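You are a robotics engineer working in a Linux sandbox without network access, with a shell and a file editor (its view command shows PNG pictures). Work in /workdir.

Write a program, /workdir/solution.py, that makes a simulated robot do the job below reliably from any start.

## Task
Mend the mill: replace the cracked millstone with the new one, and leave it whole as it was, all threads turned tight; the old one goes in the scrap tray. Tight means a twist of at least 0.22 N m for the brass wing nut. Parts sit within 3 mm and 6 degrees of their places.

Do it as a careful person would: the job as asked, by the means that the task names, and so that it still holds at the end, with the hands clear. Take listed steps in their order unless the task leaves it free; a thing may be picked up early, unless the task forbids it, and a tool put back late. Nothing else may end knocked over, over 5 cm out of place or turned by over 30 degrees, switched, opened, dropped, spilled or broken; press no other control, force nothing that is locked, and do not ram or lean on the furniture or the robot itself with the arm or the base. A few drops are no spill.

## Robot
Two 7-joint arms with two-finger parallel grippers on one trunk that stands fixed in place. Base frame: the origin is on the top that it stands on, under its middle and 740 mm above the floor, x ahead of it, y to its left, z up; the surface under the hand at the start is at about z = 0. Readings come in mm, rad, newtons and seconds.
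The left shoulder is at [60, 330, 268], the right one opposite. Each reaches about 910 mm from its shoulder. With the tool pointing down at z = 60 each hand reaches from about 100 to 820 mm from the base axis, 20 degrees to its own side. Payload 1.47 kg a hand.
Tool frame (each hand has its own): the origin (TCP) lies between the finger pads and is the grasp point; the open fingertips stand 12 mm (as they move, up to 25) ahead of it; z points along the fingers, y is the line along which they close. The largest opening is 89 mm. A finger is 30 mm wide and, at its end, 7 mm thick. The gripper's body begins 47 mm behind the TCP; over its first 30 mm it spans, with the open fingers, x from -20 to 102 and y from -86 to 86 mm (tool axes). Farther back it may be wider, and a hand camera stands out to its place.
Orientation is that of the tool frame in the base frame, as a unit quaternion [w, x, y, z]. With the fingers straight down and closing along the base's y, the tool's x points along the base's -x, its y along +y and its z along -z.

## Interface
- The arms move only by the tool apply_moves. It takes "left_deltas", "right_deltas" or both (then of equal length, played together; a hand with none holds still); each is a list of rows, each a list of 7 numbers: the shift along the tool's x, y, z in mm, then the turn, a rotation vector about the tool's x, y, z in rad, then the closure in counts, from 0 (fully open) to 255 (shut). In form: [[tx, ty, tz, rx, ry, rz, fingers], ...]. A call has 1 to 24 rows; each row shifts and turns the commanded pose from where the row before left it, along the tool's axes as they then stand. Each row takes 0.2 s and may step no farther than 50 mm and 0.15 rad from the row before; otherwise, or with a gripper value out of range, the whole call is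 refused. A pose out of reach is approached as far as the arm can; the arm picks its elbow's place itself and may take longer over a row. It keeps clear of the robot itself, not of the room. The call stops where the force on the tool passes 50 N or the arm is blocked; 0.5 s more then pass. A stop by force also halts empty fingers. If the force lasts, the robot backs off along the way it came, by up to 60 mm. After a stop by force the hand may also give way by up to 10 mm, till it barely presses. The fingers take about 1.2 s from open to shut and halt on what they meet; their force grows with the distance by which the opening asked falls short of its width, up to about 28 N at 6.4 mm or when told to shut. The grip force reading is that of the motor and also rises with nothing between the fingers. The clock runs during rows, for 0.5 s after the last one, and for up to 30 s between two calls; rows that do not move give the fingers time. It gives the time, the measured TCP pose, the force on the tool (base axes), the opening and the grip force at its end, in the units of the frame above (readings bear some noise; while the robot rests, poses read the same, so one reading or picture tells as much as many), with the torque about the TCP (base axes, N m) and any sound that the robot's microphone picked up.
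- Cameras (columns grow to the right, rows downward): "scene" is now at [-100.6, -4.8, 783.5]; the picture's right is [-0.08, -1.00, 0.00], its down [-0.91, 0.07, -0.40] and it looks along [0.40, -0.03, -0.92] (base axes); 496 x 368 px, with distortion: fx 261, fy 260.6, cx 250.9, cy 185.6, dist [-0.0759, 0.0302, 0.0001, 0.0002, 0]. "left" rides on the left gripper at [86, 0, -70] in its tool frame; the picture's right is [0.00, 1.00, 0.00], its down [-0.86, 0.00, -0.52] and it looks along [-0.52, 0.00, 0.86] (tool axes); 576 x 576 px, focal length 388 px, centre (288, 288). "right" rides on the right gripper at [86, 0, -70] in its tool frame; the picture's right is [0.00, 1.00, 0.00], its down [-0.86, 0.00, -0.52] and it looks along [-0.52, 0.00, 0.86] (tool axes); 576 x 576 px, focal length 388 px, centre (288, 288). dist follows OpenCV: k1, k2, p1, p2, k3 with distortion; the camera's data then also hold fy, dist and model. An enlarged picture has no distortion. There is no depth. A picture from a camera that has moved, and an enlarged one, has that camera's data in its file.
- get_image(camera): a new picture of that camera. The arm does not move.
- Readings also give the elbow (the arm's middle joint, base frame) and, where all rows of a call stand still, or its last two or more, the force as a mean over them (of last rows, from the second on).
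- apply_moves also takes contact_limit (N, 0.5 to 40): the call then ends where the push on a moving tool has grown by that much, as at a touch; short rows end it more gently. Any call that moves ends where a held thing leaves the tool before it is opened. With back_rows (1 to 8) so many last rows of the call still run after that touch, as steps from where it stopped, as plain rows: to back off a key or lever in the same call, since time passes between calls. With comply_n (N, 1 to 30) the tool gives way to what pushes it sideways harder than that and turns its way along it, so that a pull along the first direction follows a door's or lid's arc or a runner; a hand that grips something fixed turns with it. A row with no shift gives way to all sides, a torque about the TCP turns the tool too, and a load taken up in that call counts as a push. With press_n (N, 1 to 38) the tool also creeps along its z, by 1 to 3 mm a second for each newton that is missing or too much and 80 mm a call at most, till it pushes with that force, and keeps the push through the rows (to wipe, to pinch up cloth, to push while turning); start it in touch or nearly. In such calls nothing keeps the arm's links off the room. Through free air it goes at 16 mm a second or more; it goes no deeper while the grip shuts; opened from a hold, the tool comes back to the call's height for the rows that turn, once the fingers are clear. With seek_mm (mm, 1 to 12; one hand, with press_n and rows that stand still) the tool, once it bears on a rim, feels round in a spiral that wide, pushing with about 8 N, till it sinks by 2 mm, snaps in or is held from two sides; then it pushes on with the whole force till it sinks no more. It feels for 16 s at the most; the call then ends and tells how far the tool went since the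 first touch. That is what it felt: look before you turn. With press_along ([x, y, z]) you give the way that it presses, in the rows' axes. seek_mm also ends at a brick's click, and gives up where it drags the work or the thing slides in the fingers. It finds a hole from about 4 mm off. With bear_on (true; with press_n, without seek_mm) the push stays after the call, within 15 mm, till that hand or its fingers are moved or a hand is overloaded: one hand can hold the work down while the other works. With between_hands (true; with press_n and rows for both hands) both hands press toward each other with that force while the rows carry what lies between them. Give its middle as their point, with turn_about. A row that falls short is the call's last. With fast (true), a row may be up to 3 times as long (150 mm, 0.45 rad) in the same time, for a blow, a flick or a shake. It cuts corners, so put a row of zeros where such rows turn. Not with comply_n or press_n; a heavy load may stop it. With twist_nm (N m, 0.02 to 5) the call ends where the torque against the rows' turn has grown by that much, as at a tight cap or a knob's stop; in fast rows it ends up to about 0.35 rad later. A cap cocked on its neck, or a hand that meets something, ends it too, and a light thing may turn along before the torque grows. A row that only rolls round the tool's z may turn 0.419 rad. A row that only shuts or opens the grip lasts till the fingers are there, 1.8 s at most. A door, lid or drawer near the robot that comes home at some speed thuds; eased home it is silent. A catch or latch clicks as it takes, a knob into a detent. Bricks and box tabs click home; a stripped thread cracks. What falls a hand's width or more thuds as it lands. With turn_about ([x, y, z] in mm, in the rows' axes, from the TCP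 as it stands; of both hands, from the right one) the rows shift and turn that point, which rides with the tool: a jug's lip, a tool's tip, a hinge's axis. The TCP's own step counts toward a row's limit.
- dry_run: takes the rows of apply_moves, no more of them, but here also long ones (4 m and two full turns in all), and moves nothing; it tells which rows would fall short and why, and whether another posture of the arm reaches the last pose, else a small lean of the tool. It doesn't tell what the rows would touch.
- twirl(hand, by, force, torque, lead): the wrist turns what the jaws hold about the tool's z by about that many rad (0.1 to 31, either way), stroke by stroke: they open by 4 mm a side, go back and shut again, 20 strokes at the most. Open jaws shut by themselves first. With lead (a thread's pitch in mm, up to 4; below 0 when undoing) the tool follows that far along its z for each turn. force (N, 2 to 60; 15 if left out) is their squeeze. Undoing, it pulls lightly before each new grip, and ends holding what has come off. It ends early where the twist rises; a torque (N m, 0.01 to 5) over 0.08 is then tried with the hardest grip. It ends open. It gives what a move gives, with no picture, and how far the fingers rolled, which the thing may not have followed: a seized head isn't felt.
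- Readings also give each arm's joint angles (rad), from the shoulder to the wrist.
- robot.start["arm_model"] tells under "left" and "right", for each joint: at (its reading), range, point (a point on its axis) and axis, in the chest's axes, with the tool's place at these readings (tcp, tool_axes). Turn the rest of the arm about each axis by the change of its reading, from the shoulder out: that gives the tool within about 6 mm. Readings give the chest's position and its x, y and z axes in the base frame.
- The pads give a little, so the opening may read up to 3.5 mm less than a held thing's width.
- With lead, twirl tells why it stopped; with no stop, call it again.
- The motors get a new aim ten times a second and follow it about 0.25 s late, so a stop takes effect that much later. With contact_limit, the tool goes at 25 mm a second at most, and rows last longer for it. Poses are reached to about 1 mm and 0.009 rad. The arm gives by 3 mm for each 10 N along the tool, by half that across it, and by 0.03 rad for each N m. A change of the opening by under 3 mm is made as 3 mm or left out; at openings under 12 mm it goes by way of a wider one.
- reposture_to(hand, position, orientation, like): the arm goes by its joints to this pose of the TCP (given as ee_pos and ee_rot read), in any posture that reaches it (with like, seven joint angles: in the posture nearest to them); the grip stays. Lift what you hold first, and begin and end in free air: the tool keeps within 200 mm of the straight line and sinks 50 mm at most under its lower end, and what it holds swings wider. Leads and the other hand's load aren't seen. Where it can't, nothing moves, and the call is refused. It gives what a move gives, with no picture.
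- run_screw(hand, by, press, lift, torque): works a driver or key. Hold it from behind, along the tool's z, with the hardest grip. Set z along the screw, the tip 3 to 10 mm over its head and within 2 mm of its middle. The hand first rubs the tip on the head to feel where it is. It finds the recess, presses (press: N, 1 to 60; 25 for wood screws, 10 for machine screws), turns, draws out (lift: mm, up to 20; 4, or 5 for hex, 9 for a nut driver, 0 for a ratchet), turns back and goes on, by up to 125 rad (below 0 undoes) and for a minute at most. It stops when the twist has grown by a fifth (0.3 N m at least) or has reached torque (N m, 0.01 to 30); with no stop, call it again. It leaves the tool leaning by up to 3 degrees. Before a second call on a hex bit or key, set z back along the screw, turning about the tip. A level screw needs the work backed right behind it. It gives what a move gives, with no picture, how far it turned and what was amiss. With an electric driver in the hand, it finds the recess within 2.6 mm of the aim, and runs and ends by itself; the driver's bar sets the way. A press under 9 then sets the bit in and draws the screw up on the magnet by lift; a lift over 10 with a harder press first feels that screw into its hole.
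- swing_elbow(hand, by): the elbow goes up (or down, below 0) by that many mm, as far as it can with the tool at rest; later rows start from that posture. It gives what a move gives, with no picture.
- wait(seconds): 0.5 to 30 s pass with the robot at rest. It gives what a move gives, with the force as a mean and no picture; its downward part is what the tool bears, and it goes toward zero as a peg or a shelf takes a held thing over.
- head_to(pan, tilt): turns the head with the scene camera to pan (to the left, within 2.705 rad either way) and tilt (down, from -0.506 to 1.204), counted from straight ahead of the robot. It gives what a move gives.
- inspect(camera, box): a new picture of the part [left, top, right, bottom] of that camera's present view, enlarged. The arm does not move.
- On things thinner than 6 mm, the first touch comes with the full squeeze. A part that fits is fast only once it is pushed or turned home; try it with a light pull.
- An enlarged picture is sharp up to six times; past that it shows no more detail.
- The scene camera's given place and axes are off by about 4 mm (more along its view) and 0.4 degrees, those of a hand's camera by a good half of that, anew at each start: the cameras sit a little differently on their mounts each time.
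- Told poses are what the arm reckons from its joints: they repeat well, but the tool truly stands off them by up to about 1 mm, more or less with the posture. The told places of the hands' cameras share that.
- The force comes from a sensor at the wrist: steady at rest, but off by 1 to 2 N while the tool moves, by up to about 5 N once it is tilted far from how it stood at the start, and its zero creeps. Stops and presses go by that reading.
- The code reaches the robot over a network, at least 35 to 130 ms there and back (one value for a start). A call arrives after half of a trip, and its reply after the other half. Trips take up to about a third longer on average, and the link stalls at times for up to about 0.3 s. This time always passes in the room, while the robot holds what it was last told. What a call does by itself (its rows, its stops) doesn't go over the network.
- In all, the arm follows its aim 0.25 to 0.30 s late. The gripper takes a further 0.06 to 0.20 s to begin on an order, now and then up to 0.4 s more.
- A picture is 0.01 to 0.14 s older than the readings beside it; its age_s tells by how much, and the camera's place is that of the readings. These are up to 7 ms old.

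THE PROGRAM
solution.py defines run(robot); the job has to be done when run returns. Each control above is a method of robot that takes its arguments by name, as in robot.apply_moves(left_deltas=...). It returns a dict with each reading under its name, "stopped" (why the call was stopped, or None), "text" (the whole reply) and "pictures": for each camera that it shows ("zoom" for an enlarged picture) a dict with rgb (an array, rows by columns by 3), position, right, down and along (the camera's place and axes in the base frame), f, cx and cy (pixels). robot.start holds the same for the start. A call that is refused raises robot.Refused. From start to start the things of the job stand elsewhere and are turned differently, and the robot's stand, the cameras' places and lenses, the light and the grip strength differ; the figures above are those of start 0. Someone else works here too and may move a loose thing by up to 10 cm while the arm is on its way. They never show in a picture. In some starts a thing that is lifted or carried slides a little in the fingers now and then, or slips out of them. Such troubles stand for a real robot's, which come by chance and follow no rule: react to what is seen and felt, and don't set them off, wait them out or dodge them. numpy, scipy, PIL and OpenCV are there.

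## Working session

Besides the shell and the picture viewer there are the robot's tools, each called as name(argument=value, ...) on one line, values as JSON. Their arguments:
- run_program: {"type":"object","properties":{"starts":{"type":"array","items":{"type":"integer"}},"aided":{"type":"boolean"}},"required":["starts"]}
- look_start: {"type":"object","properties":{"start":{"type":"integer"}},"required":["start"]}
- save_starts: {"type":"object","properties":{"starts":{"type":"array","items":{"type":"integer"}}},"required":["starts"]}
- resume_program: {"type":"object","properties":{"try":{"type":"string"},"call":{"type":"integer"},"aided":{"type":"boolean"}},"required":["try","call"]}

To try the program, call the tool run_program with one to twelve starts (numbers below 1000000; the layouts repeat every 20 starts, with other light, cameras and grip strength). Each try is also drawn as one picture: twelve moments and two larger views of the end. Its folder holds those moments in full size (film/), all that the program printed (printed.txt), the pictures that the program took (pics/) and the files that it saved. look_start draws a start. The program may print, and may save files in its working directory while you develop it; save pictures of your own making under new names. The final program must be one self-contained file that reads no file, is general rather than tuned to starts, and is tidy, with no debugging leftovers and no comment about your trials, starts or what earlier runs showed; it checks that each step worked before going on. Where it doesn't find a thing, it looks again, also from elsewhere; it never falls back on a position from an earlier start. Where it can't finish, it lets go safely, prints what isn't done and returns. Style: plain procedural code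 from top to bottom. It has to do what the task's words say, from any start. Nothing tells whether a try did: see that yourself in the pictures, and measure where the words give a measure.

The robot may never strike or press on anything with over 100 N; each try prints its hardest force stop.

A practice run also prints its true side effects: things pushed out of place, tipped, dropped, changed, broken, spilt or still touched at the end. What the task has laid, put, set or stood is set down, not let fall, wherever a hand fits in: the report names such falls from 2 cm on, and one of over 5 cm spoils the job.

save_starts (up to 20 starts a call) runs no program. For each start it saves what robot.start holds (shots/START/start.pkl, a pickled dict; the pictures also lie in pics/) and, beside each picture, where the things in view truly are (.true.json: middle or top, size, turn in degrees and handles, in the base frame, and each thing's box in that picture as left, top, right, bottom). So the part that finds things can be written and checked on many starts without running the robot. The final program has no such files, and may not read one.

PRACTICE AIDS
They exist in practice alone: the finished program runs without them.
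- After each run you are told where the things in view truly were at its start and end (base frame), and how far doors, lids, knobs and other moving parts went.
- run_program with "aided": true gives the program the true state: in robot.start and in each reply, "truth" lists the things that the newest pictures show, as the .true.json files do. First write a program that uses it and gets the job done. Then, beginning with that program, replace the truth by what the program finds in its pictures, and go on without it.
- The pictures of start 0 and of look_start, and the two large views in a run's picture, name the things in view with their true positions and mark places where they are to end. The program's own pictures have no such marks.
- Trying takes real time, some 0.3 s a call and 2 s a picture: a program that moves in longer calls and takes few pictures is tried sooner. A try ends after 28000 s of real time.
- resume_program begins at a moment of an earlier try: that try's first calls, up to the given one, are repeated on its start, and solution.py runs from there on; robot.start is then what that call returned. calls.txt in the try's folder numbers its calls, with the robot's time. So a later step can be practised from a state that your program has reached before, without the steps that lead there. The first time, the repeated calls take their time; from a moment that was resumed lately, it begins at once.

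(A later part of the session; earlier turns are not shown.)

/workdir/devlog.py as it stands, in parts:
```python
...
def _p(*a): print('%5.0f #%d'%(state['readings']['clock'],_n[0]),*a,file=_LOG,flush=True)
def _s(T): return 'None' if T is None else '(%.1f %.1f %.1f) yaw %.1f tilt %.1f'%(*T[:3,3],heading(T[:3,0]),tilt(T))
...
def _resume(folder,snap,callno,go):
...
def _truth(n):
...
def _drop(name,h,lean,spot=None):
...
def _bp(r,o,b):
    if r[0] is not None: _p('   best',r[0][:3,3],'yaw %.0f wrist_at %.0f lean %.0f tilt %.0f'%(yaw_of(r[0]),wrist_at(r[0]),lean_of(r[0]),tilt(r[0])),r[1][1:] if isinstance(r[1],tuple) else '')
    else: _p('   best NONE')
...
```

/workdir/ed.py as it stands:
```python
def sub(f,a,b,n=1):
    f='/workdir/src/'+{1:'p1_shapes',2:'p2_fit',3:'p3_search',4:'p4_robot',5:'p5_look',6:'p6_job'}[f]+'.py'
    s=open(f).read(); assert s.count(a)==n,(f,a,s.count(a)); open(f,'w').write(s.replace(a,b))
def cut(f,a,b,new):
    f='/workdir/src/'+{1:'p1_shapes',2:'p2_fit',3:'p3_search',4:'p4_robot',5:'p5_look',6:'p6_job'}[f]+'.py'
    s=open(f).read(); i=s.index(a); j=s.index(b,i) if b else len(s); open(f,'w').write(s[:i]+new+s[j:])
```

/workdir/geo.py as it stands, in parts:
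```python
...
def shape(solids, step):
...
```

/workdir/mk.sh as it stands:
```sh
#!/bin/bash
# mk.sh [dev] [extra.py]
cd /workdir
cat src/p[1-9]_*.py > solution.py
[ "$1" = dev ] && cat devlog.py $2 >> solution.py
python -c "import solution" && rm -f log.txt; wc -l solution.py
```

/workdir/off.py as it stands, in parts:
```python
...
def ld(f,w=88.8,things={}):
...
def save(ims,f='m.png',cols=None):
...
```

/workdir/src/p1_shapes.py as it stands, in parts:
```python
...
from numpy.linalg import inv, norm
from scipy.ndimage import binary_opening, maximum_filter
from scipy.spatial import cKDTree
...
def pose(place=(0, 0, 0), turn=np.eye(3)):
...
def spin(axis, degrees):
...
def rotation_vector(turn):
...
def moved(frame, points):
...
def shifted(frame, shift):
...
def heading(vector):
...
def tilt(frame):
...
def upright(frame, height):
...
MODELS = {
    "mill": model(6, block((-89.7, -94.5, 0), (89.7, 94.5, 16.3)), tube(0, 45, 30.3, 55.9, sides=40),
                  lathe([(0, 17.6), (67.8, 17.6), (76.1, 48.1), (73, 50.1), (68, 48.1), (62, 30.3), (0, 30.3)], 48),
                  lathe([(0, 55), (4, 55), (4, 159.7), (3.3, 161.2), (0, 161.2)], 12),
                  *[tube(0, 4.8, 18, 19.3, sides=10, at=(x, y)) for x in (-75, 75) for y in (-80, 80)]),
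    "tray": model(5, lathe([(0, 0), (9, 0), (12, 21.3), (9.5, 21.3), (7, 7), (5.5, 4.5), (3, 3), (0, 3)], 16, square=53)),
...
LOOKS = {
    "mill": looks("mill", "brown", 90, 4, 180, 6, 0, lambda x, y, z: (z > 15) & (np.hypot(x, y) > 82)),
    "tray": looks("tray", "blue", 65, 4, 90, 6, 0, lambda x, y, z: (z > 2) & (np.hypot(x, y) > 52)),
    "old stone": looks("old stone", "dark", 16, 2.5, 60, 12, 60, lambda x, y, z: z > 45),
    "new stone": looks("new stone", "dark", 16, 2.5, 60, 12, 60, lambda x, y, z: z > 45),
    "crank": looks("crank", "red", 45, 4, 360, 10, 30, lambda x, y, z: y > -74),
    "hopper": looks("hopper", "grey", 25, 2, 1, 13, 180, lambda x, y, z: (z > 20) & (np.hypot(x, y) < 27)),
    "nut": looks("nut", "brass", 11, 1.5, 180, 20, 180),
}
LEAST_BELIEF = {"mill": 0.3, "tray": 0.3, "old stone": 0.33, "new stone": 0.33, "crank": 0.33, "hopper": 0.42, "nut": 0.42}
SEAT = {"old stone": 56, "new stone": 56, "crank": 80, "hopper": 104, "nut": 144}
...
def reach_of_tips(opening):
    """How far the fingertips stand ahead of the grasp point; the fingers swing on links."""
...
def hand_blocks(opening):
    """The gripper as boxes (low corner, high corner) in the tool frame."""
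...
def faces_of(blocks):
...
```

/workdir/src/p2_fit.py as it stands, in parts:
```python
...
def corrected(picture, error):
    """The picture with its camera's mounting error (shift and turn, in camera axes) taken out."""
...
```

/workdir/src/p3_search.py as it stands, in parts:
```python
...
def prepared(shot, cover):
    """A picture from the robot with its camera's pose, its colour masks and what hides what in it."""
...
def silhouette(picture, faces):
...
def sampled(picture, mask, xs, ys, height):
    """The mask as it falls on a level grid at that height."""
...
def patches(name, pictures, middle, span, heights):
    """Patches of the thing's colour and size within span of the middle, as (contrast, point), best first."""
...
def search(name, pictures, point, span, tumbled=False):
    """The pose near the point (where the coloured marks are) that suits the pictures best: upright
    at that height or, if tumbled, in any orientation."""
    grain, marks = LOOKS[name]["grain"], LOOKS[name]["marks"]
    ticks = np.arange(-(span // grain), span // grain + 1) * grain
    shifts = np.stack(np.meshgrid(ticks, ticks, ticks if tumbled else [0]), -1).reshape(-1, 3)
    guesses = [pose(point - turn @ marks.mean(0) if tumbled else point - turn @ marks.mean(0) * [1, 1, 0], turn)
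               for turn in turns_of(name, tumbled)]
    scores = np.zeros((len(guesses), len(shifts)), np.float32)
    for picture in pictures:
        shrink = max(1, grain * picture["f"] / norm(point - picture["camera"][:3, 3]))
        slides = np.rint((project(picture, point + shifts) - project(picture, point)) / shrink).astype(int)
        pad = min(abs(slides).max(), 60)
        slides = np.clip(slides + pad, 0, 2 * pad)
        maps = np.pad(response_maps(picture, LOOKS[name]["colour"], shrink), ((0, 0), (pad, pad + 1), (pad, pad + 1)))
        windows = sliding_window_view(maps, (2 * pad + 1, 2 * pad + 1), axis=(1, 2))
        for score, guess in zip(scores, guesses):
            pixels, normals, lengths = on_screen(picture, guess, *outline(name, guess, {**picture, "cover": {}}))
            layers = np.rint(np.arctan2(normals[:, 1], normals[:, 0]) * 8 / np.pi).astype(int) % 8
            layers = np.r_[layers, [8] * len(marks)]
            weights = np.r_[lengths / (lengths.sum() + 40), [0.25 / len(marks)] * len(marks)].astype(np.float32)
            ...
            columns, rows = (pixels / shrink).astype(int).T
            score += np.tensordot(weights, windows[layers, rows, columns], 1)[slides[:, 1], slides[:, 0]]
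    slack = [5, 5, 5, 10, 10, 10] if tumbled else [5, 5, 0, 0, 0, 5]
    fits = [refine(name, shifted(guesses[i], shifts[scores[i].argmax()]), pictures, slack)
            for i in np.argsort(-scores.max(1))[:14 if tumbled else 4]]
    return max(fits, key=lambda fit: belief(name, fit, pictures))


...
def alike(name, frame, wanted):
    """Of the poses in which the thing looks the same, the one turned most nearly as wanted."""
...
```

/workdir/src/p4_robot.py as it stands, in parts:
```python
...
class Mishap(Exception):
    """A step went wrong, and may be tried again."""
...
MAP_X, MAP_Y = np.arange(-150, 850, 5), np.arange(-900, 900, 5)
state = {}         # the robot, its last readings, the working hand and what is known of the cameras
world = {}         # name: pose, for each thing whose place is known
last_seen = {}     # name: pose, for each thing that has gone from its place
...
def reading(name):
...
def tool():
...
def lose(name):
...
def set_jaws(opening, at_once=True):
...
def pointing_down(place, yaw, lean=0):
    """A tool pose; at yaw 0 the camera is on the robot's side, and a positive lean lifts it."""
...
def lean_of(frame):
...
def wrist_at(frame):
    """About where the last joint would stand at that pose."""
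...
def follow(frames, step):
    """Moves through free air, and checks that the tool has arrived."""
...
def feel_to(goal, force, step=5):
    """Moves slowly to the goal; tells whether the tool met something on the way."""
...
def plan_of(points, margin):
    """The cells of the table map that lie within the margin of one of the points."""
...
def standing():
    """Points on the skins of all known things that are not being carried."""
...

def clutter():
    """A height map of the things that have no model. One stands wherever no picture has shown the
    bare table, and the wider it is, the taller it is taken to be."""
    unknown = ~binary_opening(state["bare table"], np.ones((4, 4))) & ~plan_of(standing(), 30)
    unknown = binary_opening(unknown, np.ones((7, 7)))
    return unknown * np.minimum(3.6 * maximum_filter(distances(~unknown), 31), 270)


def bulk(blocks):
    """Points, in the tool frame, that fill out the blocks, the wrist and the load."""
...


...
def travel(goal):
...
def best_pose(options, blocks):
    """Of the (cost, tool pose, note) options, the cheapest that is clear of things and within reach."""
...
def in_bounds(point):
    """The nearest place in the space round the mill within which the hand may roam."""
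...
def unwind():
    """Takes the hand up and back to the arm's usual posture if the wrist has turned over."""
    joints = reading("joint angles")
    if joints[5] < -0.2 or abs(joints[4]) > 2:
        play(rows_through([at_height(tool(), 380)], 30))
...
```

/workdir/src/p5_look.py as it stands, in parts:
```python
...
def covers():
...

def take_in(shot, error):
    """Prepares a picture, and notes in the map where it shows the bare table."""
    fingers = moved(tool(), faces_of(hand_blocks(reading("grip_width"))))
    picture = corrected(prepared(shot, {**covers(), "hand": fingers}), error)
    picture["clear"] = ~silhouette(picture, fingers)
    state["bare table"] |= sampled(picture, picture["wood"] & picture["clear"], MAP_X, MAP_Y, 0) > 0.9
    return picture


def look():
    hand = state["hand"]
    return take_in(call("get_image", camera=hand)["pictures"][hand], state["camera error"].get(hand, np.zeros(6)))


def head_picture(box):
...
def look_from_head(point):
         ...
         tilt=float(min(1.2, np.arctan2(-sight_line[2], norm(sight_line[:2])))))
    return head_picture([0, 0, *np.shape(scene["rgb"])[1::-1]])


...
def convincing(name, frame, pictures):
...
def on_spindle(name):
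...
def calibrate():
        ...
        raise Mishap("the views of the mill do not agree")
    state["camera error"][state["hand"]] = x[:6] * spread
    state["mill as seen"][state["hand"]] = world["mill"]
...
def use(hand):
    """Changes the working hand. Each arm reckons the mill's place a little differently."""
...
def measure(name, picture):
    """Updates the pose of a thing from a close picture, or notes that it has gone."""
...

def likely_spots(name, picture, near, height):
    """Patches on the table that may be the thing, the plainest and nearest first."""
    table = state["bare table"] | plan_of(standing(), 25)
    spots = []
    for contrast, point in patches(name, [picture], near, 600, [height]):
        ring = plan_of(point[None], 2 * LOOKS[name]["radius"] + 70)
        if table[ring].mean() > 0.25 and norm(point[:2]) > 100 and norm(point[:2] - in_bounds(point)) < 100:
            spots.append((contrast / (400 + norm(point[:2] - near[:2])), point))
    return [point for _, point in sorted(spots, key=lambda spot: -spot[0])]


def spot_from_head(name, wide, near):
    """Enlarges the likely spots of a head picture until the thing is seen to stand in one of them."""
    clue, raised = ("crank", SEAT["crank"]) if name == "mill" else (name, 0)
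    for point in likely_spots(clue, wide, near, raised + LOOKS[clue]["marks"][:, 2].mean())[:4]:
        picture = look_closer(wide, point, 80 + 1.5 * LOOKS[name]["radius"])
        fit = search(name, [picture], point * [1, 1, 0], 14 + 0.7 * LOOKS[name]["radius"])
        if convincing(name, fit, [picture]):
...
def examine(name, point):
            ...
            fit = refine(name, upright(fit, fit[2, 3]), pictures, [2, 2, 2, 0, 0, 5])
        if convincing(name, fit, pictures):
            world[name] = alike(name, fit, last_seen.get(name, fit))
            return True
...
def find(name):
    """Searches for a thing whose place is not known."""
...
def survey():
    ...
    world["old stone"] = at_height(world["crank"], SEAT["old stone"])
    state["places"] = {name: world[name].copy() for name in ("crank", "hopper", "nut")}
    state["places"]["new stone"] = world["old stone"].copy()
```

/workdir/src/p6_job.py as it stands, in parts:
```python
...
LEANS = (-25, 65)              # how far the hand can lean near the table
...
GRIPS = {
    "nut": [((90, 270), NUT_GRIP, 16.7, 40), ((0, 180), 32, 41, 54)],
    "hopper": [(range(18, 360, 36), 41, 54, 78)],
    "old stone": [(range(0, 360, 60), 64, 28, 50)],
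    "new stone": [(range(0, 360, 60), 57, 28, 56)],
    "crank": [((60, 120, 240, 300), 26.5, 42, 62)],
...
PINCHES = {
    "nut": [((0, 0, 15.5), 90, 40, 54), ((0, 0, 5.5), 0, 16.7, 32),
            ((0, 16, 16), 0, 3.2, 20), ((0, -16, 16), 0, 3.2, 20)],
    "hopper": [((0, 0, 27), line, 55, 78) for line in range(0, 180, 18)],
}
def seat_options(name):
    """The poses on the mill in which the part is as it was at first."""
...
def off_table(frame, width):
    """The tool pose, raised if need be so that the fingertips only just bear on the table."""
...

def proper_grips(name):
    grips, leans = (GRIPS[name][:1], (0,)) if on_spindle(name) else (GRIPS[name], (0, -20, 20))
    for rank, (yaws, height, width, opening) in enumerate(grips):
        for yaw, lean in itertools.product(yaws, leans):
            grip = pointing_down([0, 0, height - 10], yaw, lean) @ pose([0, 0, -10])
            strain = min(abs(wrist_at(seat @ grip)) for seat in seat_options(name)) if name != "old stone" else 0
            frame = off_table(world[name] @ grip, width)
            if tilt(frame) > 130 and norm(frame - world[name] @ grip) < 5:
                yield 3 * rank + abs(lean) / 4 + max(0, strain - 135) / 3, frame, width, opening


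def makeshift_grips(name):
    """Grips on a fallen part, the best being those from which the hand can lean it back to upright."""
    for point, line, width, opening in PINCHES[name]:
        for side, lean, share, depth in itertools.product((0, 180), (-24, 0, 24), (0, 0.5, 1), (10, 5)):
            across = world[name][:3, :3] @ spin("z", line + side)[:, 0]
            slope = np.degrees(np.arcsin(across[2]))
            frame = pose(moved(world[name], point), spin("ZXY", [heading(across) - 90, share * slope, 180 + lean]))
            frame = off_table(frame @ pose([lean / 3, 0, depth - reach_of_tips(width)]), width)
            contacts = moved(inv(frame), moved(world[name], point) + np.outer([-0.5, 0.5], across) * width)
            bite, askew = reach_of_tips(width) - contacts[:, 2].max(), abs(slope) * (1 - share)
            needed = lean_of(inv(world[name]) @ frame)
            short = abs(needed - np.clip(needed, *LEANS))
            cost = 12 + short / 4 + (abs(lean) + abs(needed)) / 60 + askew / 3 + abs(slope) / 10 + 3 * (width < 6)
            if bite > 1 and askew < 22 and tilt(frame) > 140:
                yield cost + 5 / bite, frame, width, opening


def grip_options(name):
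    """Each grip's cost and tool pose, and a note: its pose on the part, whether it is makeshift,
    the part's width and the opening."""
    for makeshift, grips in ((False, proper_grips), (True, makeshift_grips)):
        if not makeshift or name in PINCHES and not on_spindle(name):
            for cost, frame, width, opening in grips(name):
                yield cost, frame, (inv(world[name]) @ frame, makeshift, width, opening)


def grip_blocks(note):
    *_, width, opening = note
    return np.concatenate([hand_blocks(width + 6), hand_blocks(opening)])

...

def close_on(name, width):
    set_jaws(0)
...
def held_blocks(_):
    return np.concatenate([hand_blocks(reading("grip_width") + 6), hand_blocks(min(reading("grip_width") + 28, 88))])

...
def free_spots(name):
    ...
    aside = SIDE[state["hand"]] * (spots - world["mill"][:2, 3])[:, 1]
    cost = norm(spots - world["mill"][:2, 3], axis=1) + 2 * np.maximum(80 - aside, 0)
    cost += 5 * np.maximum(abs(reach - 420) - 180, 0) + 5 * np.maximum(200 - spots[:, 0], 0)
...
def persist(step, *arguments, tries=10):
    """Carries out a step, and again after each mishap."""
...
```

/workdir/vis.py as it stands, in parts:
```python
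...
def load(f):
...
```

View /workdir/m.png

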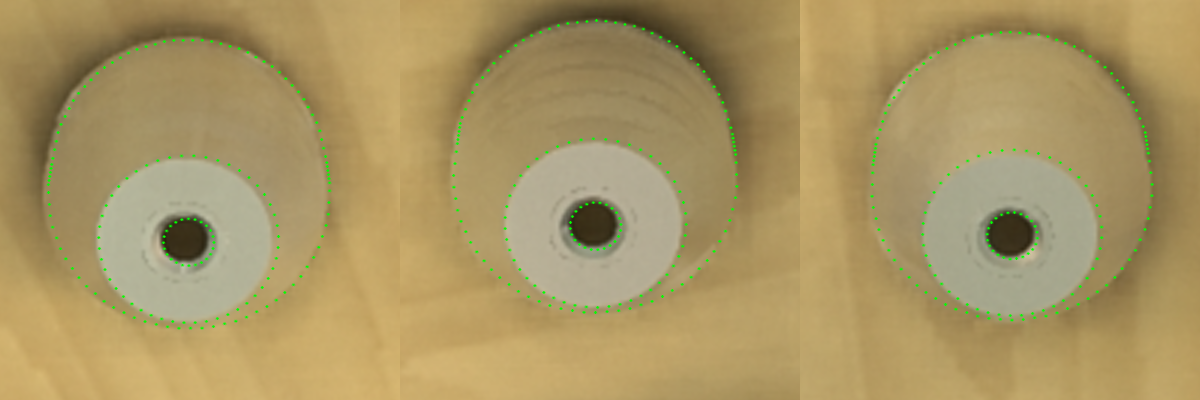

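```bash
cd /workdir; cat > e5.py <<'E'
from ed import *
sub(1,'lambda x, y, z: (z > 20) & (np.hypot(x, y) < 27))','lambda x, y, z: np.hypot(x, y) < 16.5)')
sub(1,'"hopper": 0.42','"hopper": 0.35')
sub(1,'import binary_opening, maximum_filter','import binary_erosion, binary_opening, binary_propagation, maximum_filter')
sub(3,'''    slack = [5, 5, 5, 10, 10, 10] if''','''    for score, guess in zip(scores, guesses):
        score[moved(guess, MODELS[name]["points"])[:, 2].min() + shifts[:, 2] < -3 * grain] = -1
    slack = [5, 5, 5, 10, 10, 10] if''')
sub(3,'[:14 if tumbled else 4]','[:20 if tumbled else 4]')
sub(4,'''    unknown = ~binary_opening(state["bare table"], np.ones((4, 4))) & ~plan_of(standing(), 30)
    unknown = binary_opening(unknown, np.ones((7, 7)))
''','''    state["bare table"] |= plan_of(standing(), 30)
    unknown = binary_opening(~state["bare table"], np.ones((7, 7)))
''')
cut(5,'def take_in','def look():','''def take_in(shot, error):
    fingers = moved(tool(), faces_of(hand_blocks(reading("grip_width"))))
    picture = corrected(prepared(shot, {**covers(), "hand": fingers}), error)
    picture["clear"] = ~silhouette(picture, fingers)
    return picture


def table_in(picture):
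    """The cells of the map that the picture shows as part of a wide stretch of bare table."""
    wood = binary_opening(sampled(picture, picture["wood"] & picture["clear"], MAP_X, MAP_Y, 0) > 0.9, np.ones((4, 4)))
    return binary_propagation(binary_erosion(wood, np.ones((16, 16))), mask=wood)


''')
sub(5,'''    return head_picture([0, 0, *np.shape(scene["rgb"])[1::-1]])
''','''    picture = head_picture([0, 0, *np.shape(scene["rgb"])[1::-1]])
    state["bare table"] |= table_in(picture)
    return picture
''')
sub(5,'''    state["camera error"][state["hand"]] = x''','''    state["bare table"] |= np.any([table_in(picture) for picture in pictures], axis=0)
    state["camera error"][state["hand"]] = x''')
cut(5,'def likely_spots','def spot_from_head','''def likely_spots(name, picture, near, height):
    """Patches with the table round them that may be the thing, the plainest and nearest first."""
    table = picture["wood"] | ~picture["clear"]
    for faces in picture["cover"].values():
        table |= silhouette(picture, faces)
    spots = []
    for contrast, point in patches(name, [picture], near, 600, [height]):
        xs, ys = point[:2, None] + np.linspace(-1, 1, 25) * (2 * LOOKS[name]["radius"] + 40)
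        share = sampled(picture, table, xs, ys, height).mean()
        if share > 0.3 and norm(point[:2]) > 100 and norm(point[:2] - in_bounds(point)) < 100:
            spots.append((contrast * share ** 2 / (400 + norm(point[:2] - near[:2])), point))
    return [point for _, point in sorted(spots, key=lambda spot: -spot[0])]


''')
sub(5,'''        if convincing(name, fit, pictures):
            world[name] = alike(name, fit, last_seen.get(name, fit))''','''        skin = moved(fit, MODELS[name]["skin"])
        borne = skin[:, 2].min() < 5 or cKDTree(standing()).query(skin)[0].min() < 6
        if borne and convincing(name, fit, pictures):
            world[name] = alike(name, fit, last_seen.get(name, fit))''')
sub(4,'''    if joints[5] < -0.2 or abs(joints[4]) > 2:''','''    if joints[5] < -0.2 or max(abs(joints[0]), abs(joints[4])) > 2:''')
sub(4,'if the wrist has turned over.','if the shoulder or wrist has turned over.')
sub(6,'''    cost = norm(spots - world["mill"][:2, 3], axis=1) + 2''','''    cost = norm(spots - (tool() if state["makeshift"] else world["mill"])[:2, 3], axis=1) + 2''')
E
python e5.py; grep -n "bare table" src/*; ls runs/017_start0/pics | head -40 | tr '\n' ' '; ls runs/018_start8/pics | head -30 | tr '\n' ' '
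```

```text
src/p4_robot.py:164:    mask = np.zeros_like(state["bare table"])
src/p4_robot.py:177:    bare table, and the wider it is, the taller it is taken to be."""
src/p4_robot.py:178:    state["bare table"] |= plan_of(standing(), 30)
src/p4_robot.py:179:    unknown = binary_opening(~state["bare table"], np.ones((7, 7)))
src/p5_look.py:15:    """The cells of the map that the picture shows as part of a wide stretch of bare table."""
src/p5_look.py:36:    state["bare table"] |= table_in(picture)
src/p5_look.py:93:    state["bare table"] |= np.any([table_in(picture) for picture in pictures], axis=0)
src/p6_job.py:208:    """Places on the bare table with room round them, with a cost for each, the handiest first."""
src/p6_job.py:393:                  "camera error": {}, "mill as seen": {}, "bare table": np.zeros((len(MAP_X), len(MAP_Y)), bool)})
000_left.json 000_left.png 000_right.json 000_right.png 000_scene.json 000_scene.png 002_zoom.json 002_zoom.png 003_zoom.json 003_zoom.png 013_zoom.json 013_zoom.png 014_zoom.json 014_zoom.png 015_zoom.json 015_zoom.png 018_zoom.json 018_zoom.png 020_zoom.json 020_zoom.png 024_left.json 024_left.png 027_left.json 027_left.png 031_left.json 031_left.png 034_left.json 034_left.png 038_left.json 038_left.png 042_left.json 042_left.png 138_left.json 138_left.png 144_left.json 144_left.png 148_left.json 148_left.png 151_left.json 151_left.png 000_left.json 000_left.png 000_right.json 000_right.png 000_scene.json 000_scene.png 002_zoom.json 002_zoom.png 003_zoom.json 003_zoom.png 013_zoom.json 013_zoom.png 014_zoom.json 014_zoom.png 015_zoom.json 015_zoom.png 018_zoom.json 018_zoom.png 020_zoom.json 020_zoom.png 024_left.json 024_left.png 027_left.json 027_left.png 031_left.json 031_left.png 034_left.json 034_left.png 038_left.json 038_left.png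 
```

```bash
cd /workdir; cat > t14.py <<'E'
from off import *
for _f in sorted(glob.glob('/workdir/src/p[4-6]*.py')): exec(compile(open(_f).read(),_f,'exec'))
import sys,os
ims=[]
for run_ in sys.argv[1:]:
    sn=sorted(glob.glob('runs/%s/snap_*.pkl'%run_))[0]
    n,s,w,l,h=pickle.load(open(sn,'rb'));state.update(s);world.clear();world.update(w)
    state['bare table']=np.zeros_like(s['bare table'])
    k=0
    for f in sorted(glob.glob('runs/%s/pics/*.png'%run_)):
        j=json.load(open(f[:-4]+'.json'))
        if '000_' in f: continue
        if 'zoom' in f:
            p=ld(f,None)
            if p['f']/p['size'][0]<0.6: state['bare table']|=table_in(p)
        elif k<4: k+=1;state['bare table']|=table_in(ld(f))
    c=clutter();im=np.stack([c/270*255,state['bare table']*120,plan_of(standing(),3)*255],-1).astype(np.uint8)
    ims.append(cv2.resize(im[::-1,::-1],None,fx=1.7,fy=1.7))
save(ims,cols=2)
E
python t14.py 017_start0 017_start2 018_start3 018_start8
cat > t15.py <<'E'
from off import *
for _f in sorted(glob.glob('/workdir/src/p[4-6]*.py')): exec(compile(open(_f).read(),_f,'exec'))
for k in range(20):
    f=glob.glob('shots/%d/pics/*scene.png'%k)[0];p=ld(f);tr=json.load(open(f[:-4]+'.true.json'))
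    tr=tr if isinstance(tr,list) else tr.get('things',tr)
    c=[t for t in tr if t['name']=='mill crank']
    sp=likely_spots('crank',p,np.array([300,0,0]),80+LOOKS['crank']['marks'][:,2].mean())
    print(k,c and c[0].get('centre',c[0].get('middle')),[s[:2].round() for s in sp[:3]])
E
python t15.py
```

```text
0 [280.0, 55.0, 109.0] [array([274., 109.]), array([274.,  19.])]
1 [330.0, 5.0, 109.0] [array([341.,  75.])]
2 [330.0, -45.0, 109.0] [array([341.,  19.])]
3 [330.0, 55.0, 109.0] [array([330., 131.])]
4 [330.0, 55.0, 109.0] [array([341., 131.]), array([330.,  19.])]
5 [330.0, -95.0, 109.0] [array([341., -38.])]
6 [230.0, -95.0, 109.0] [array([240., -26.])]
7 [330.0, 5.0, 109.0] [array([330.,  75.])]
8 [280.0, 55.0, 109.0] [array([285., 131.])]
9 [330.0, 5.0, 109.0] [array([330.,  64.])]
10 [280.0, 105.0, 109.0] [array([274., 165.])]
11 [280.0, 105.0, 109.0] [array([274., 176.])]
12 [280.0, 5.0, 109.0] [array([285.,  75.])]
13 [330.0, -45.0, 109.0] [array([319.,  19.])]
14 [330.0, 5.0, 109.0] [array([319.,  75.])]
15 [230.0, -45.0, 109.0] [array([240.,  19.])]
16 [280.0, 5.0, 109.0] [array([285.,  75.])]
17 [280.0, 55.0, 109.0] [array([285., 120.])]
18 [280.0, -45.0, 109.0] [array([285.,  30.])]
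19 [280.0, -45.0, 109.0] [array([285.,  30.])]Traceback (most recent call last):
  File "/workdir/t14.py", line 6, in <module>
    sn=sorted(glob.glob('runs/%s/snap_*.pkl'%run_))[0]
       ~~~~~~~~~~~~~~~~~~~~~~~~~~~~~~~~~~~~~~~~~~~~^^^
IndexError: list index out of range
```

View /workdir/m.png

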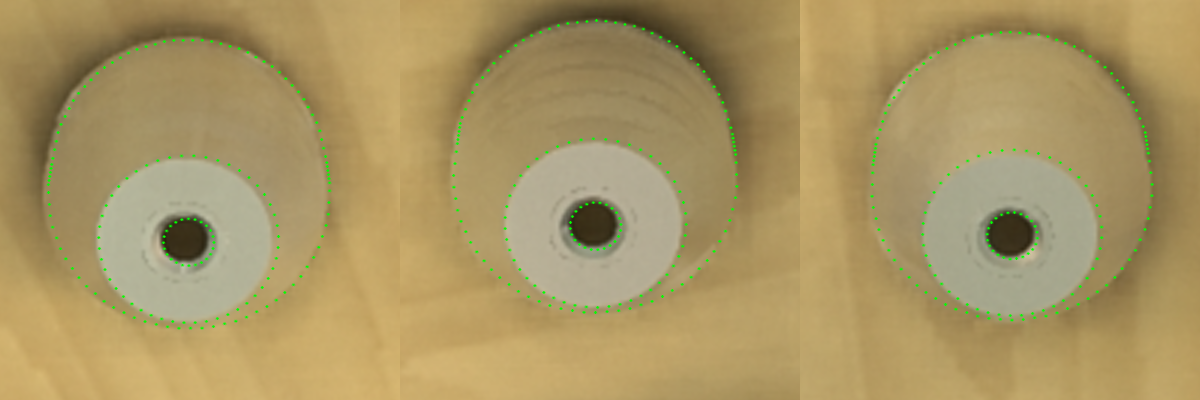

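```bash
cd /workdir; python - <<'E'
from ed import *
sub(5,'14 + 0.7 * LOOKS','12 + 0.9 * LOOKS')
E
python t14.py 018_start3 018_start8
```

```text
(no output)
```

View /workdir/m.png

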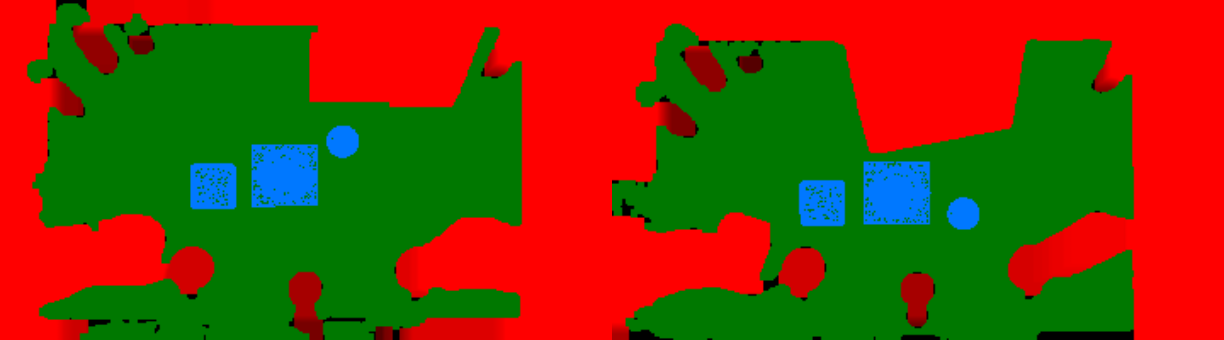

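```bash
cd /workdir; cat > e6.py <<'E'
from ed import *
cut(4,'def clutter','def bulk','''def clutter():
    """A height map of the things that have no model: a tall one is taken to stand wherever the bare
    table has not been seen."""
    return 270.0 * binary_opening(~state["bare table"] & ~plan_of(standing(), 30), np.ones((7, 7)))


''')
sub(5,'''    state["places"] = {name''','''    state["bare table"] |= plan_of(standing(), 30)
    state["places"] = {name''')
E
python e6.py
cat >> devlog.py <<'E'
_L0={}
_call=call
def call(control,**a):
    r=_call(control,**a)
    for o in r.get('truth',[]):
        if o['name'] not in _TN.values() or o['name']=='scrap tray':
            c=np.array(o.get('centre',o.get('top')),float);k=(o['name'],'centre' in o,round(c[0]/90) if 'jar' in o['name'] else 0,round(c[1]/90) if 'jar' in o['name'] else 0)
            if k in _L0 and norm(c-_L0[k])>1.5 and 'centre' in o: _p('   !!MOVED',o['name'],_L0[k],c)
            _L0[k]=c
    return r
E
cat > x_r.py <<'E'
def _go():
    state['closure']['left']=4;state['makeshift']=False;lose('hopper')
    persist(bring,'hopper','table',tries=6);_p('PARKED',_s(world['hopper']),_truth('hopper'),reading('joint angles'))
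    _drop('hopper',120,40)
    _drop('hopper',60,-25)
_resume('022_start3',341,346,_go)
E
ls runs/022_start3/*.pkl; ./mk.sh dev x_r.py
```

```text
runs/022_start3/snap_275.pkl
runs/022_start3/snap_301.pkl
runs/022_start3/snap_310.pkl
runs/022_start3/snap_322.pkl
runs/022_start3/snap_330.pkl
runs/022_start3/snap_339.pkl
runs/022_start3/snap_341.pkl
1516 solution.py
```

resume_program(try="runs/022_start3", call=346, aided=true)

```text
start 3: the program ran to its end; ended at 886 s after 139 calls; force stops 3, the hardest at 66 N; side effects: none; picture: runs/023_start3/film.png
truly, at the start (base frame, mm): new millstone middle [435.0, -110.0, 24.0], turned -159.0 degrees; mill crank middle [330.0, 55.0, 109.0], turned -90.0 degrees; mill hopper middle [330.0, 60.0, 124.0], turned -90.0 degrees; brass wing nut middle [330.0, 60.0, 155.0], turned -90.0 degrees; cracked millstone middle [330.0, 60.0, 80.0], turned -90.0 degrees; scrap tray top [300.0, 270.0, 4.0], turned -90.0 degrees; scrap tray middle [300.0, 270.0, 11.0], turned -90.0 degrees; corn mill leaflet middle [637.0, -221.0, 133.0], turned -91.0 degrees
truly, at the end (base frame, mm): new millstone middle [435.0, -110.0, 24.0], turned -159.0 degrees; mill crank middle [330.0, 55.0, 109.0], turned -90.0 degrees; mill hopper middle [488.0, 220.0, 20.0], turned -111.0 degrees; brass wing nut middle [508.0, 319.0, 7.0], turned 31.0 degrees; cracked millstone middle [330.0, 60.0, 80.0], turned -90.0 degrees; scrap tray top [299.0, 270.0, 4.0], turned -90.0 degrees; scrap tray middle [299.0, 270.0, 11.0], turned -90.0 degrees; canning jar middle [692.0, 465.0, 84.0], turned -73.0 degrees; canning jar middle [660.0, 580.0, 63.0], turned -90.0 degrees; corn mill leaflet middle [637.0, -221.0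, 133.0], turned -91.0 degrees; canning jar middle [520.0, 660.0, 63.0], turned -104.0 degrees
Trying again: the hopper had fallen and had to be stood up first.
real 498
```

```bash
cd /workdir; cut -c1-200 runs/023*/log.txt | grep -v "   at \|feel" | head -100
```

```text
  590 #358    conv hopper 3 (474.6 327.1 14.1) yaw 14.3 tilt 62.0 a 0.67 k 0.89 True err [ 2.2 -0.1  0.5] true yaw 88 tilt 62
  590 #358 EXAMINE hopper [468.7 348.7  17.5] True
  590 #359    best [465.3 360.   35.9] yaw -243 wrist_at -67 lean 41 tilt 137 (False, 54, 78)
  605 #362    conv hopper 1 (474.0 329.2 13.1) yaw -14.2 tilt 62.1 a 0.58 k 0.85 True err [ 1.6  2.  -0.5] true yaw 88 tilt 62
  609 #365    conv hopper 1 (473.4 328.9 12.6) yaw -14.8 tilt 61.5 a 0.70 k 0.74 True err [ 1.1  1.7 -0.8] true yaw 88 tilt 62
  612 #367    closed hopper tool (463.7 362.0 34.7) yaw -243.2 wr -126 w 53.2 F [0.1, -1.3, 0.5] Tz 0.01 j [-0.1  0.4 -0.3  2.3  1.   1.1]
  614 #368 TAKEN hopper left
  614 #369    best [491.9 217.6  40.8] yaw -228 wrist_at -34 lean -20 tilt 160 
  624 #371    conv hopper 1 (491.1 217.9 47.1) yaw -31.1 tilt 1.4 a 0.78 k 0.51 True err [ 1.6  0.9 -0.9] true yaw 78 tilt 2
  624 #371    load hopper [12.9 -0.2 40. ] 18.7 -18.9
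  631 #376    conv hopper 1 (491.6 219.0 0.0) yaw 4.2 tilt 0.0 a 0.76 k 0.92 True err [ 2.6  0.  -0. ] true yaw 78 tilt 0
  631 #376 LETGO hopper
  631 #376 PARKED (491.6 219.0 0.0) yaw -29.8 tilt 0.0 ([489.0, 219.0, 20.0], -12.0, 0) [0.497, 0.302, -0.18, 1.986, -0.124, 1.162, -0.456]
  631 #377    best [491.6 219.   41. ] yaw -192 wrist_at 3 lean 0 tilt 180 (False, 54, 78)
  655 #379    conv hopper 1 (491.4 219.7 0.0) yaw -0.9 tilt 0.0 a 0.74 k 0.90 True err [2.4 0.7 0. ] true yaw 78 tilt 0
  659 #382    conv hopper 1 (491.0 219.9 0.0) yaw 3.1 tilt 0.0 a 0.80 k 0.85 True err [2.  0.9 0. ] true yaw 78 tilt 0
  662 #384    closed hopper tool (491.7 219.7 41.4) yaw -192.2 wr -2 w 53.2 F [0.4, 0.0, 0.1] Tz 0.00 j [ 0.4  0.3 -0.2  2.3  0.1  0.6]
  663 #385 TAKEN hopper left
  669 #388 DROPPED hopper [490 220] 120 40
  672 #390 RECOVER
  688 #402    conv hopper 3 (532.0 209.8 13.2) yaw -4.1 tilt 60.5 a 0.60 k 0.86 True err [ 2.7 -0.1  0.1] true yaw 41 tilt 60
  688 #402 EXAMINE hopper [552.7 207.3  17.5] True
  688 #402 FOUND hopper (532.0 209.8 13.2) yaw -121.9 tilt 60.5 ([546.0, 205.0, 23.0], -49.0, 60)
  688 #405    best [554.3 202.2  38.2] yaw -193 wrist_at 1 lean 0 tilt 175 (True, 55, 78)
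  701 #407    conv hopper 1 (531.7 209.5 13.0) yaw -122.0 tilt 60.3 a 0.69 k 0.95 True err [ 2.4 -0.3 -0.1] true yaw 41 tilt 60
  705 #410    conv hopper 1 (531.9 209.8 13.4) yaw -122.1 tilt 60.6 a 0.77 k 0.95 True err [ 2.6 -0.   0.2] true yaw 41 tilt 60
  708 #412    closed hopper tool (554.0 202.2 38.1) yaw -193.1 wr 4 w 55.6 F [0.3, 0.2, 0.1] Tz 0.00 j [ 0.5  0.4 -0.2  2.1 -0.   0.6]
  709 #413 TAKEN hopper left
  709 #414    best [568.8 210.   32.5] yaw -264 wrist_at -71 lean 60 tilt 120 
  720 #417    conv hopper 1 (570.1 202.2 189.0) yaw 149.8 tilt 0.5 a 0.68 k 0.87 True err [ 2.   2.3 -1. ] true yaw -18 tilt 1
  720 #417    load hopper [-25.8  -0.9  24.1] 60.1 110.4
  728 #422    conv hopper 1 (570.3 202.3 0.0) yaw -2.3 tilt 0.0 a 0.70 k 0.85 True err [1.3 3.3 0. ] true yaw -19 tilt 0
  728 #422 LETGO hopper
  732 #424 RECOVER
  732 #425    best [570.3 202.3  41. ] yaw -192 wrist_at 2 lean 0 tilt 180 (False, 54, 78)
  756 #428    conv hopper 1 (570.8 199.9 0.0) yaw 3.3 tilt 0.0 a 0.74 k 0.90 True err [1.8 0.9 0. ] true yaw -19 tilt 0
  760 #431    conv hopper 1 (570.9 199.7 0.0) yaw 4.2 tilt 0.0 a 0.78 k 0.85 True err [ 1.9  0.7 -0. ] true yaw -19 tilt 0
  763 #433    closed hopper tool (570.7 199.5 40.8) yaw -192.7 wr -5 w 55.6 F [0.5, -0.1, 0.3] Tz -0.01 j [ 0.5  0.5 -0.2  2.   0.2  0.7]
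  765 #434 TAKEN hopper left
  765 #435    best [489.8 219.8  40.8] yaw -192 wrist_at 2 lean 0 tilt 180 
  772 #437    conv hopper 1 (489.5 219.8 43.8) yaw 150.2 tilt 0.1 a 0.79 k 0.89 True err [ 1.5  0.7 -0.2] true yaw -19 tilt 0
  772 #437    load hopper [-0.5 -0.3 41.1] 0.3 -162.5
  780 #442    conv hopper 1 (489.9 219.4 0.0) yaw 3.6 tilt 0.0 a 0.77 k 0.93 True err [1.9 0.4 0. ] true yaw -18 tilt 0
  780 #442 LETGO hopper
  780 #442 PARKED hopper (489.9 219.4 0.0) yaw 150.6 tilt 0.0 ([488.0, 219.0, 20.0], -108.0, 0)
  780 #443    best [489.9 219.4  41. ] yaw -191 wrist_at 3 lean 0 tilt 180 (False, 54, 78)
  802 #445    conv hopper 1 (490.0 219.2 0.0) yaw 2.2 tilt 0.0 a 0.73 k 0.90 True err [2.  0.2 0. ] true yaw -18 tilt 0
  806 #448    conv hopper 1 (489.6 219.8 0.0) yaw 8.7 tilt 0.0 a 0.80 k 0.84 True err [1.6 0.8 0. ] true yaw -18 tilt 0
  809 #450    closed hopper tool (489.5 219.7 41.1) yaw -191.3 wr -1 w 55.6 F [0.5, 0.0, 0.3] Tz -0.01 j [ 0.5  0.2 -0.2  2.3  0.1  0.5]
  811 #451 TAKEN hopper left
  816 #454 DROPPED hopper [490 220] 60 -25
  819 #456 RECOVER
  835 #468    conv hopper 3 (475.9 221.0 0.2) yaw 9.6 tilt 0.0 a 0.72 k 0.92 True err [1.9 0.  0.2] true yaw -24 tilt 0
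  835 #468 EXAMINE hopper [479.  224.   17.5] True
  835 #468 FOUND hopper (475.9 221.0 0.2) yaw 145.6 tilt 0.0 ([474.0, 221.0, 20.0], -114.0, 0)
  835 #469    best [475.9 221.   41.2] yaw -196 wrist_at -2 lean 0 tilt 180 (False, 54, 78)
  863 #471    conv hopper 1 (476.1 221.1 0.2) yaw 2.7 tilt 0.0 a 0.74 k 0.92 True err [2.1 0.1 0.2] true yaw -24 tilt 0
  867 #474    conv hopper 1 (475.9 221.0 0.2) yaw -2.1 tilt 0.0 a 0.78 k 0.85 True err [ 1.9 -0.   0.2] true yaw -24 tilt 0
  870 #476    closed hopper tool (476.1 221.2 40.9) yaw -196.1 wr -2 w 55.2 F [0.0, -0.1, 0.3] Tz 0.00 j [ 0.3  0.2 -0.1  2.4  0.   0.5]
  871 #477 TAKEN hopper left
  871 #478    best [490.2 220.2  40.7] yaw -192 wrist_at 2 lean 0 tilt 180 
  879 #480    conv hopper 1 (490.7 220.6 45.3) yaw 150.1 tilt 0.5 a 0.80 k 0.89 True err [1.8 0.8 0.3] true yaw -21 tilt 0
  879 #480    load hopper [-0.2 -0.1 41.1] 0.4 -162.0
  886 #485    conv hopper 1 (490.1 220.2 0.0) yaw 0.6 tilt 0.0 a 0.76 k 0.92 True err [2.1 0.2 0. ] true yaw -21 tilt 0
  886 #485 LETGO hopper
  886 #485 PARKED hopper (490.1 220.2 0.0) yaw 149.6 tilt 0.0 ([488.0, 220.0, 20.0], -111.0, 0)
```

```bash
cd /workdir; cat > e7.py <<'E'
from ed import *
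cut(6,'def proper_grips','def close_on','''def proper_grips(name):
    """Each grip's cost and tool pose, with the part's width and the opening."""
    grips, leans = (GRIPS[name][:1], (0,)) if on_spindle(name) else (GRIPS[name], (0, -20, 20))
    for rank, (yaws, height, width, opening) in enumerate(grips):
        for yaw, lean in itertools.product(yaws, leans):
            grip = pointing_down([0, 0, height - 10], yaw, lean) @ pose([0, 0, -10])
            strain = min(abs(wrist_at(seat @ grip)) for seat in seat_options(name)) if name != "old stone" else 0
            frame = off_table(world[name] @ grip, width)
            if tilt(frame) > 145 and norm(frame - world[name] @ grip) < 5:
                yield 3 * rank + abs(lean) / 4 + max(0, strain - 135) / 3, frame, (width, opening)


def makeshift_grips(name):
    """Grips on a fallen part, the best being those from which the hand can lean it back to upright."""
    for point, line, width, opening in PINCHES.get(name, []):
        for side, lean, share, depth in itertools.product((0, 180), (-24, 0, 24), (0, 0.5, 1), (10, 5)):
            across = world[name][:3, :3] @ spin("z", line + side)[:, 0]
            slope = np.degrees(np.arcsin(across[2]))
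            frame = pose(moved(world[name], point), spin("ZXY", [heading(across) - 90, share * slope, 180 + lean]))
            frame = off_table(frame @ pose([lean / 3, 0, depth - reach_of_tips(width)]), width)
            contacts = moved(inv(frame), moved(world[name], point) + np.outer([-0.5, 0.5], across) * width)
            bite, askew = reach_of_tips(width) - contacts[:, 2].max(), abs(slope) * (1 - share)
            needed = lean_of(inv(world[name]) @ frame)
            short = abs(needed - np.clip(needed, *LEANS))
            cost = short / 4 + (abs(lean) + abs(needed)) / 60 + askew / 3 + abs(slope) / 10 + 3 * (width < 6)
            if bite > 1 and askew < 22 and tilt(frame) > 140:
                yield cost + 5 / bite, frame, (width, opening)


def finger_blocks(sizes):
    """The room that the fingers take up between the part's width and the opening."""
    return np.concatenate([hand_blocks(sizes[0] + 6), hand_blocks(sizes[1])])


def choose_grip(name):
    """Picks the hand and the grip; gives the tool pose, the part's width and the opening."""
    for hand in ("left", "right"):
        use(hand)
        for grips in (proper_grips,) if on_spindle(name) else (proper_grips, makeshift_grips):
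            goal, sizes = best_pose(grips(name), finger_blocks)
            if sizes:
                state["makeshift"] = grips is makeshift_grips
                return goal, *sizes
    lose(name)
    raise Mishap(f"neither hand can get at the {name}")


def approach(name):
    """Puts the open fingers of a hand round the part, wherever it is; gives its width there."""
    for _ in range(5):
        if name not in world:
            find(name)
        goal, width, opening = choose_grip(name)
        grip = inv(world[name]) @ goal
        set_jaws(opening, at_once=False)
        travel(shifted(goal, [0, 0, 75]))
        if not measure(name, look()) or norm((world[name] @ grip - goal)[:3, 3]) > 20:
            continue
        if norm(rotation_vector((inv(goal) @ world[name] @ grip)[:3, :3])) > 0.2:
            continue
        goal = world[name] @ grip
        follow([goal @ pose([0, 0, -45])], 25)
        feel_to(goal, 7)
        if measure(name, look()) and norm((world[name] @ grip - tool())[:3, 3]) < 5:
            feel_to(world[name] @ grip, 7)
            return width
        follow([tool() @ pose([0, 0, -45])], 15)
    raise Mishap(f"the fingers cannot be put round the {name}")


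''')
sub(6,'''    return np.concatenate([hand_blocks(reading("grip_width") + 6), hand_blocks(min(reading("grip_width") + 28, 88))])''','''    return finger_blocks((reading("grip_width"), min(reading("grip_width") + 28, 88)))''')
E
python e7.py; sed -i "s/r\[1\]\[1:\] if isinstance/r[1] if isinstance/" devlog.py; ./mk.sh dev
```

```text
1508 solution.py
```

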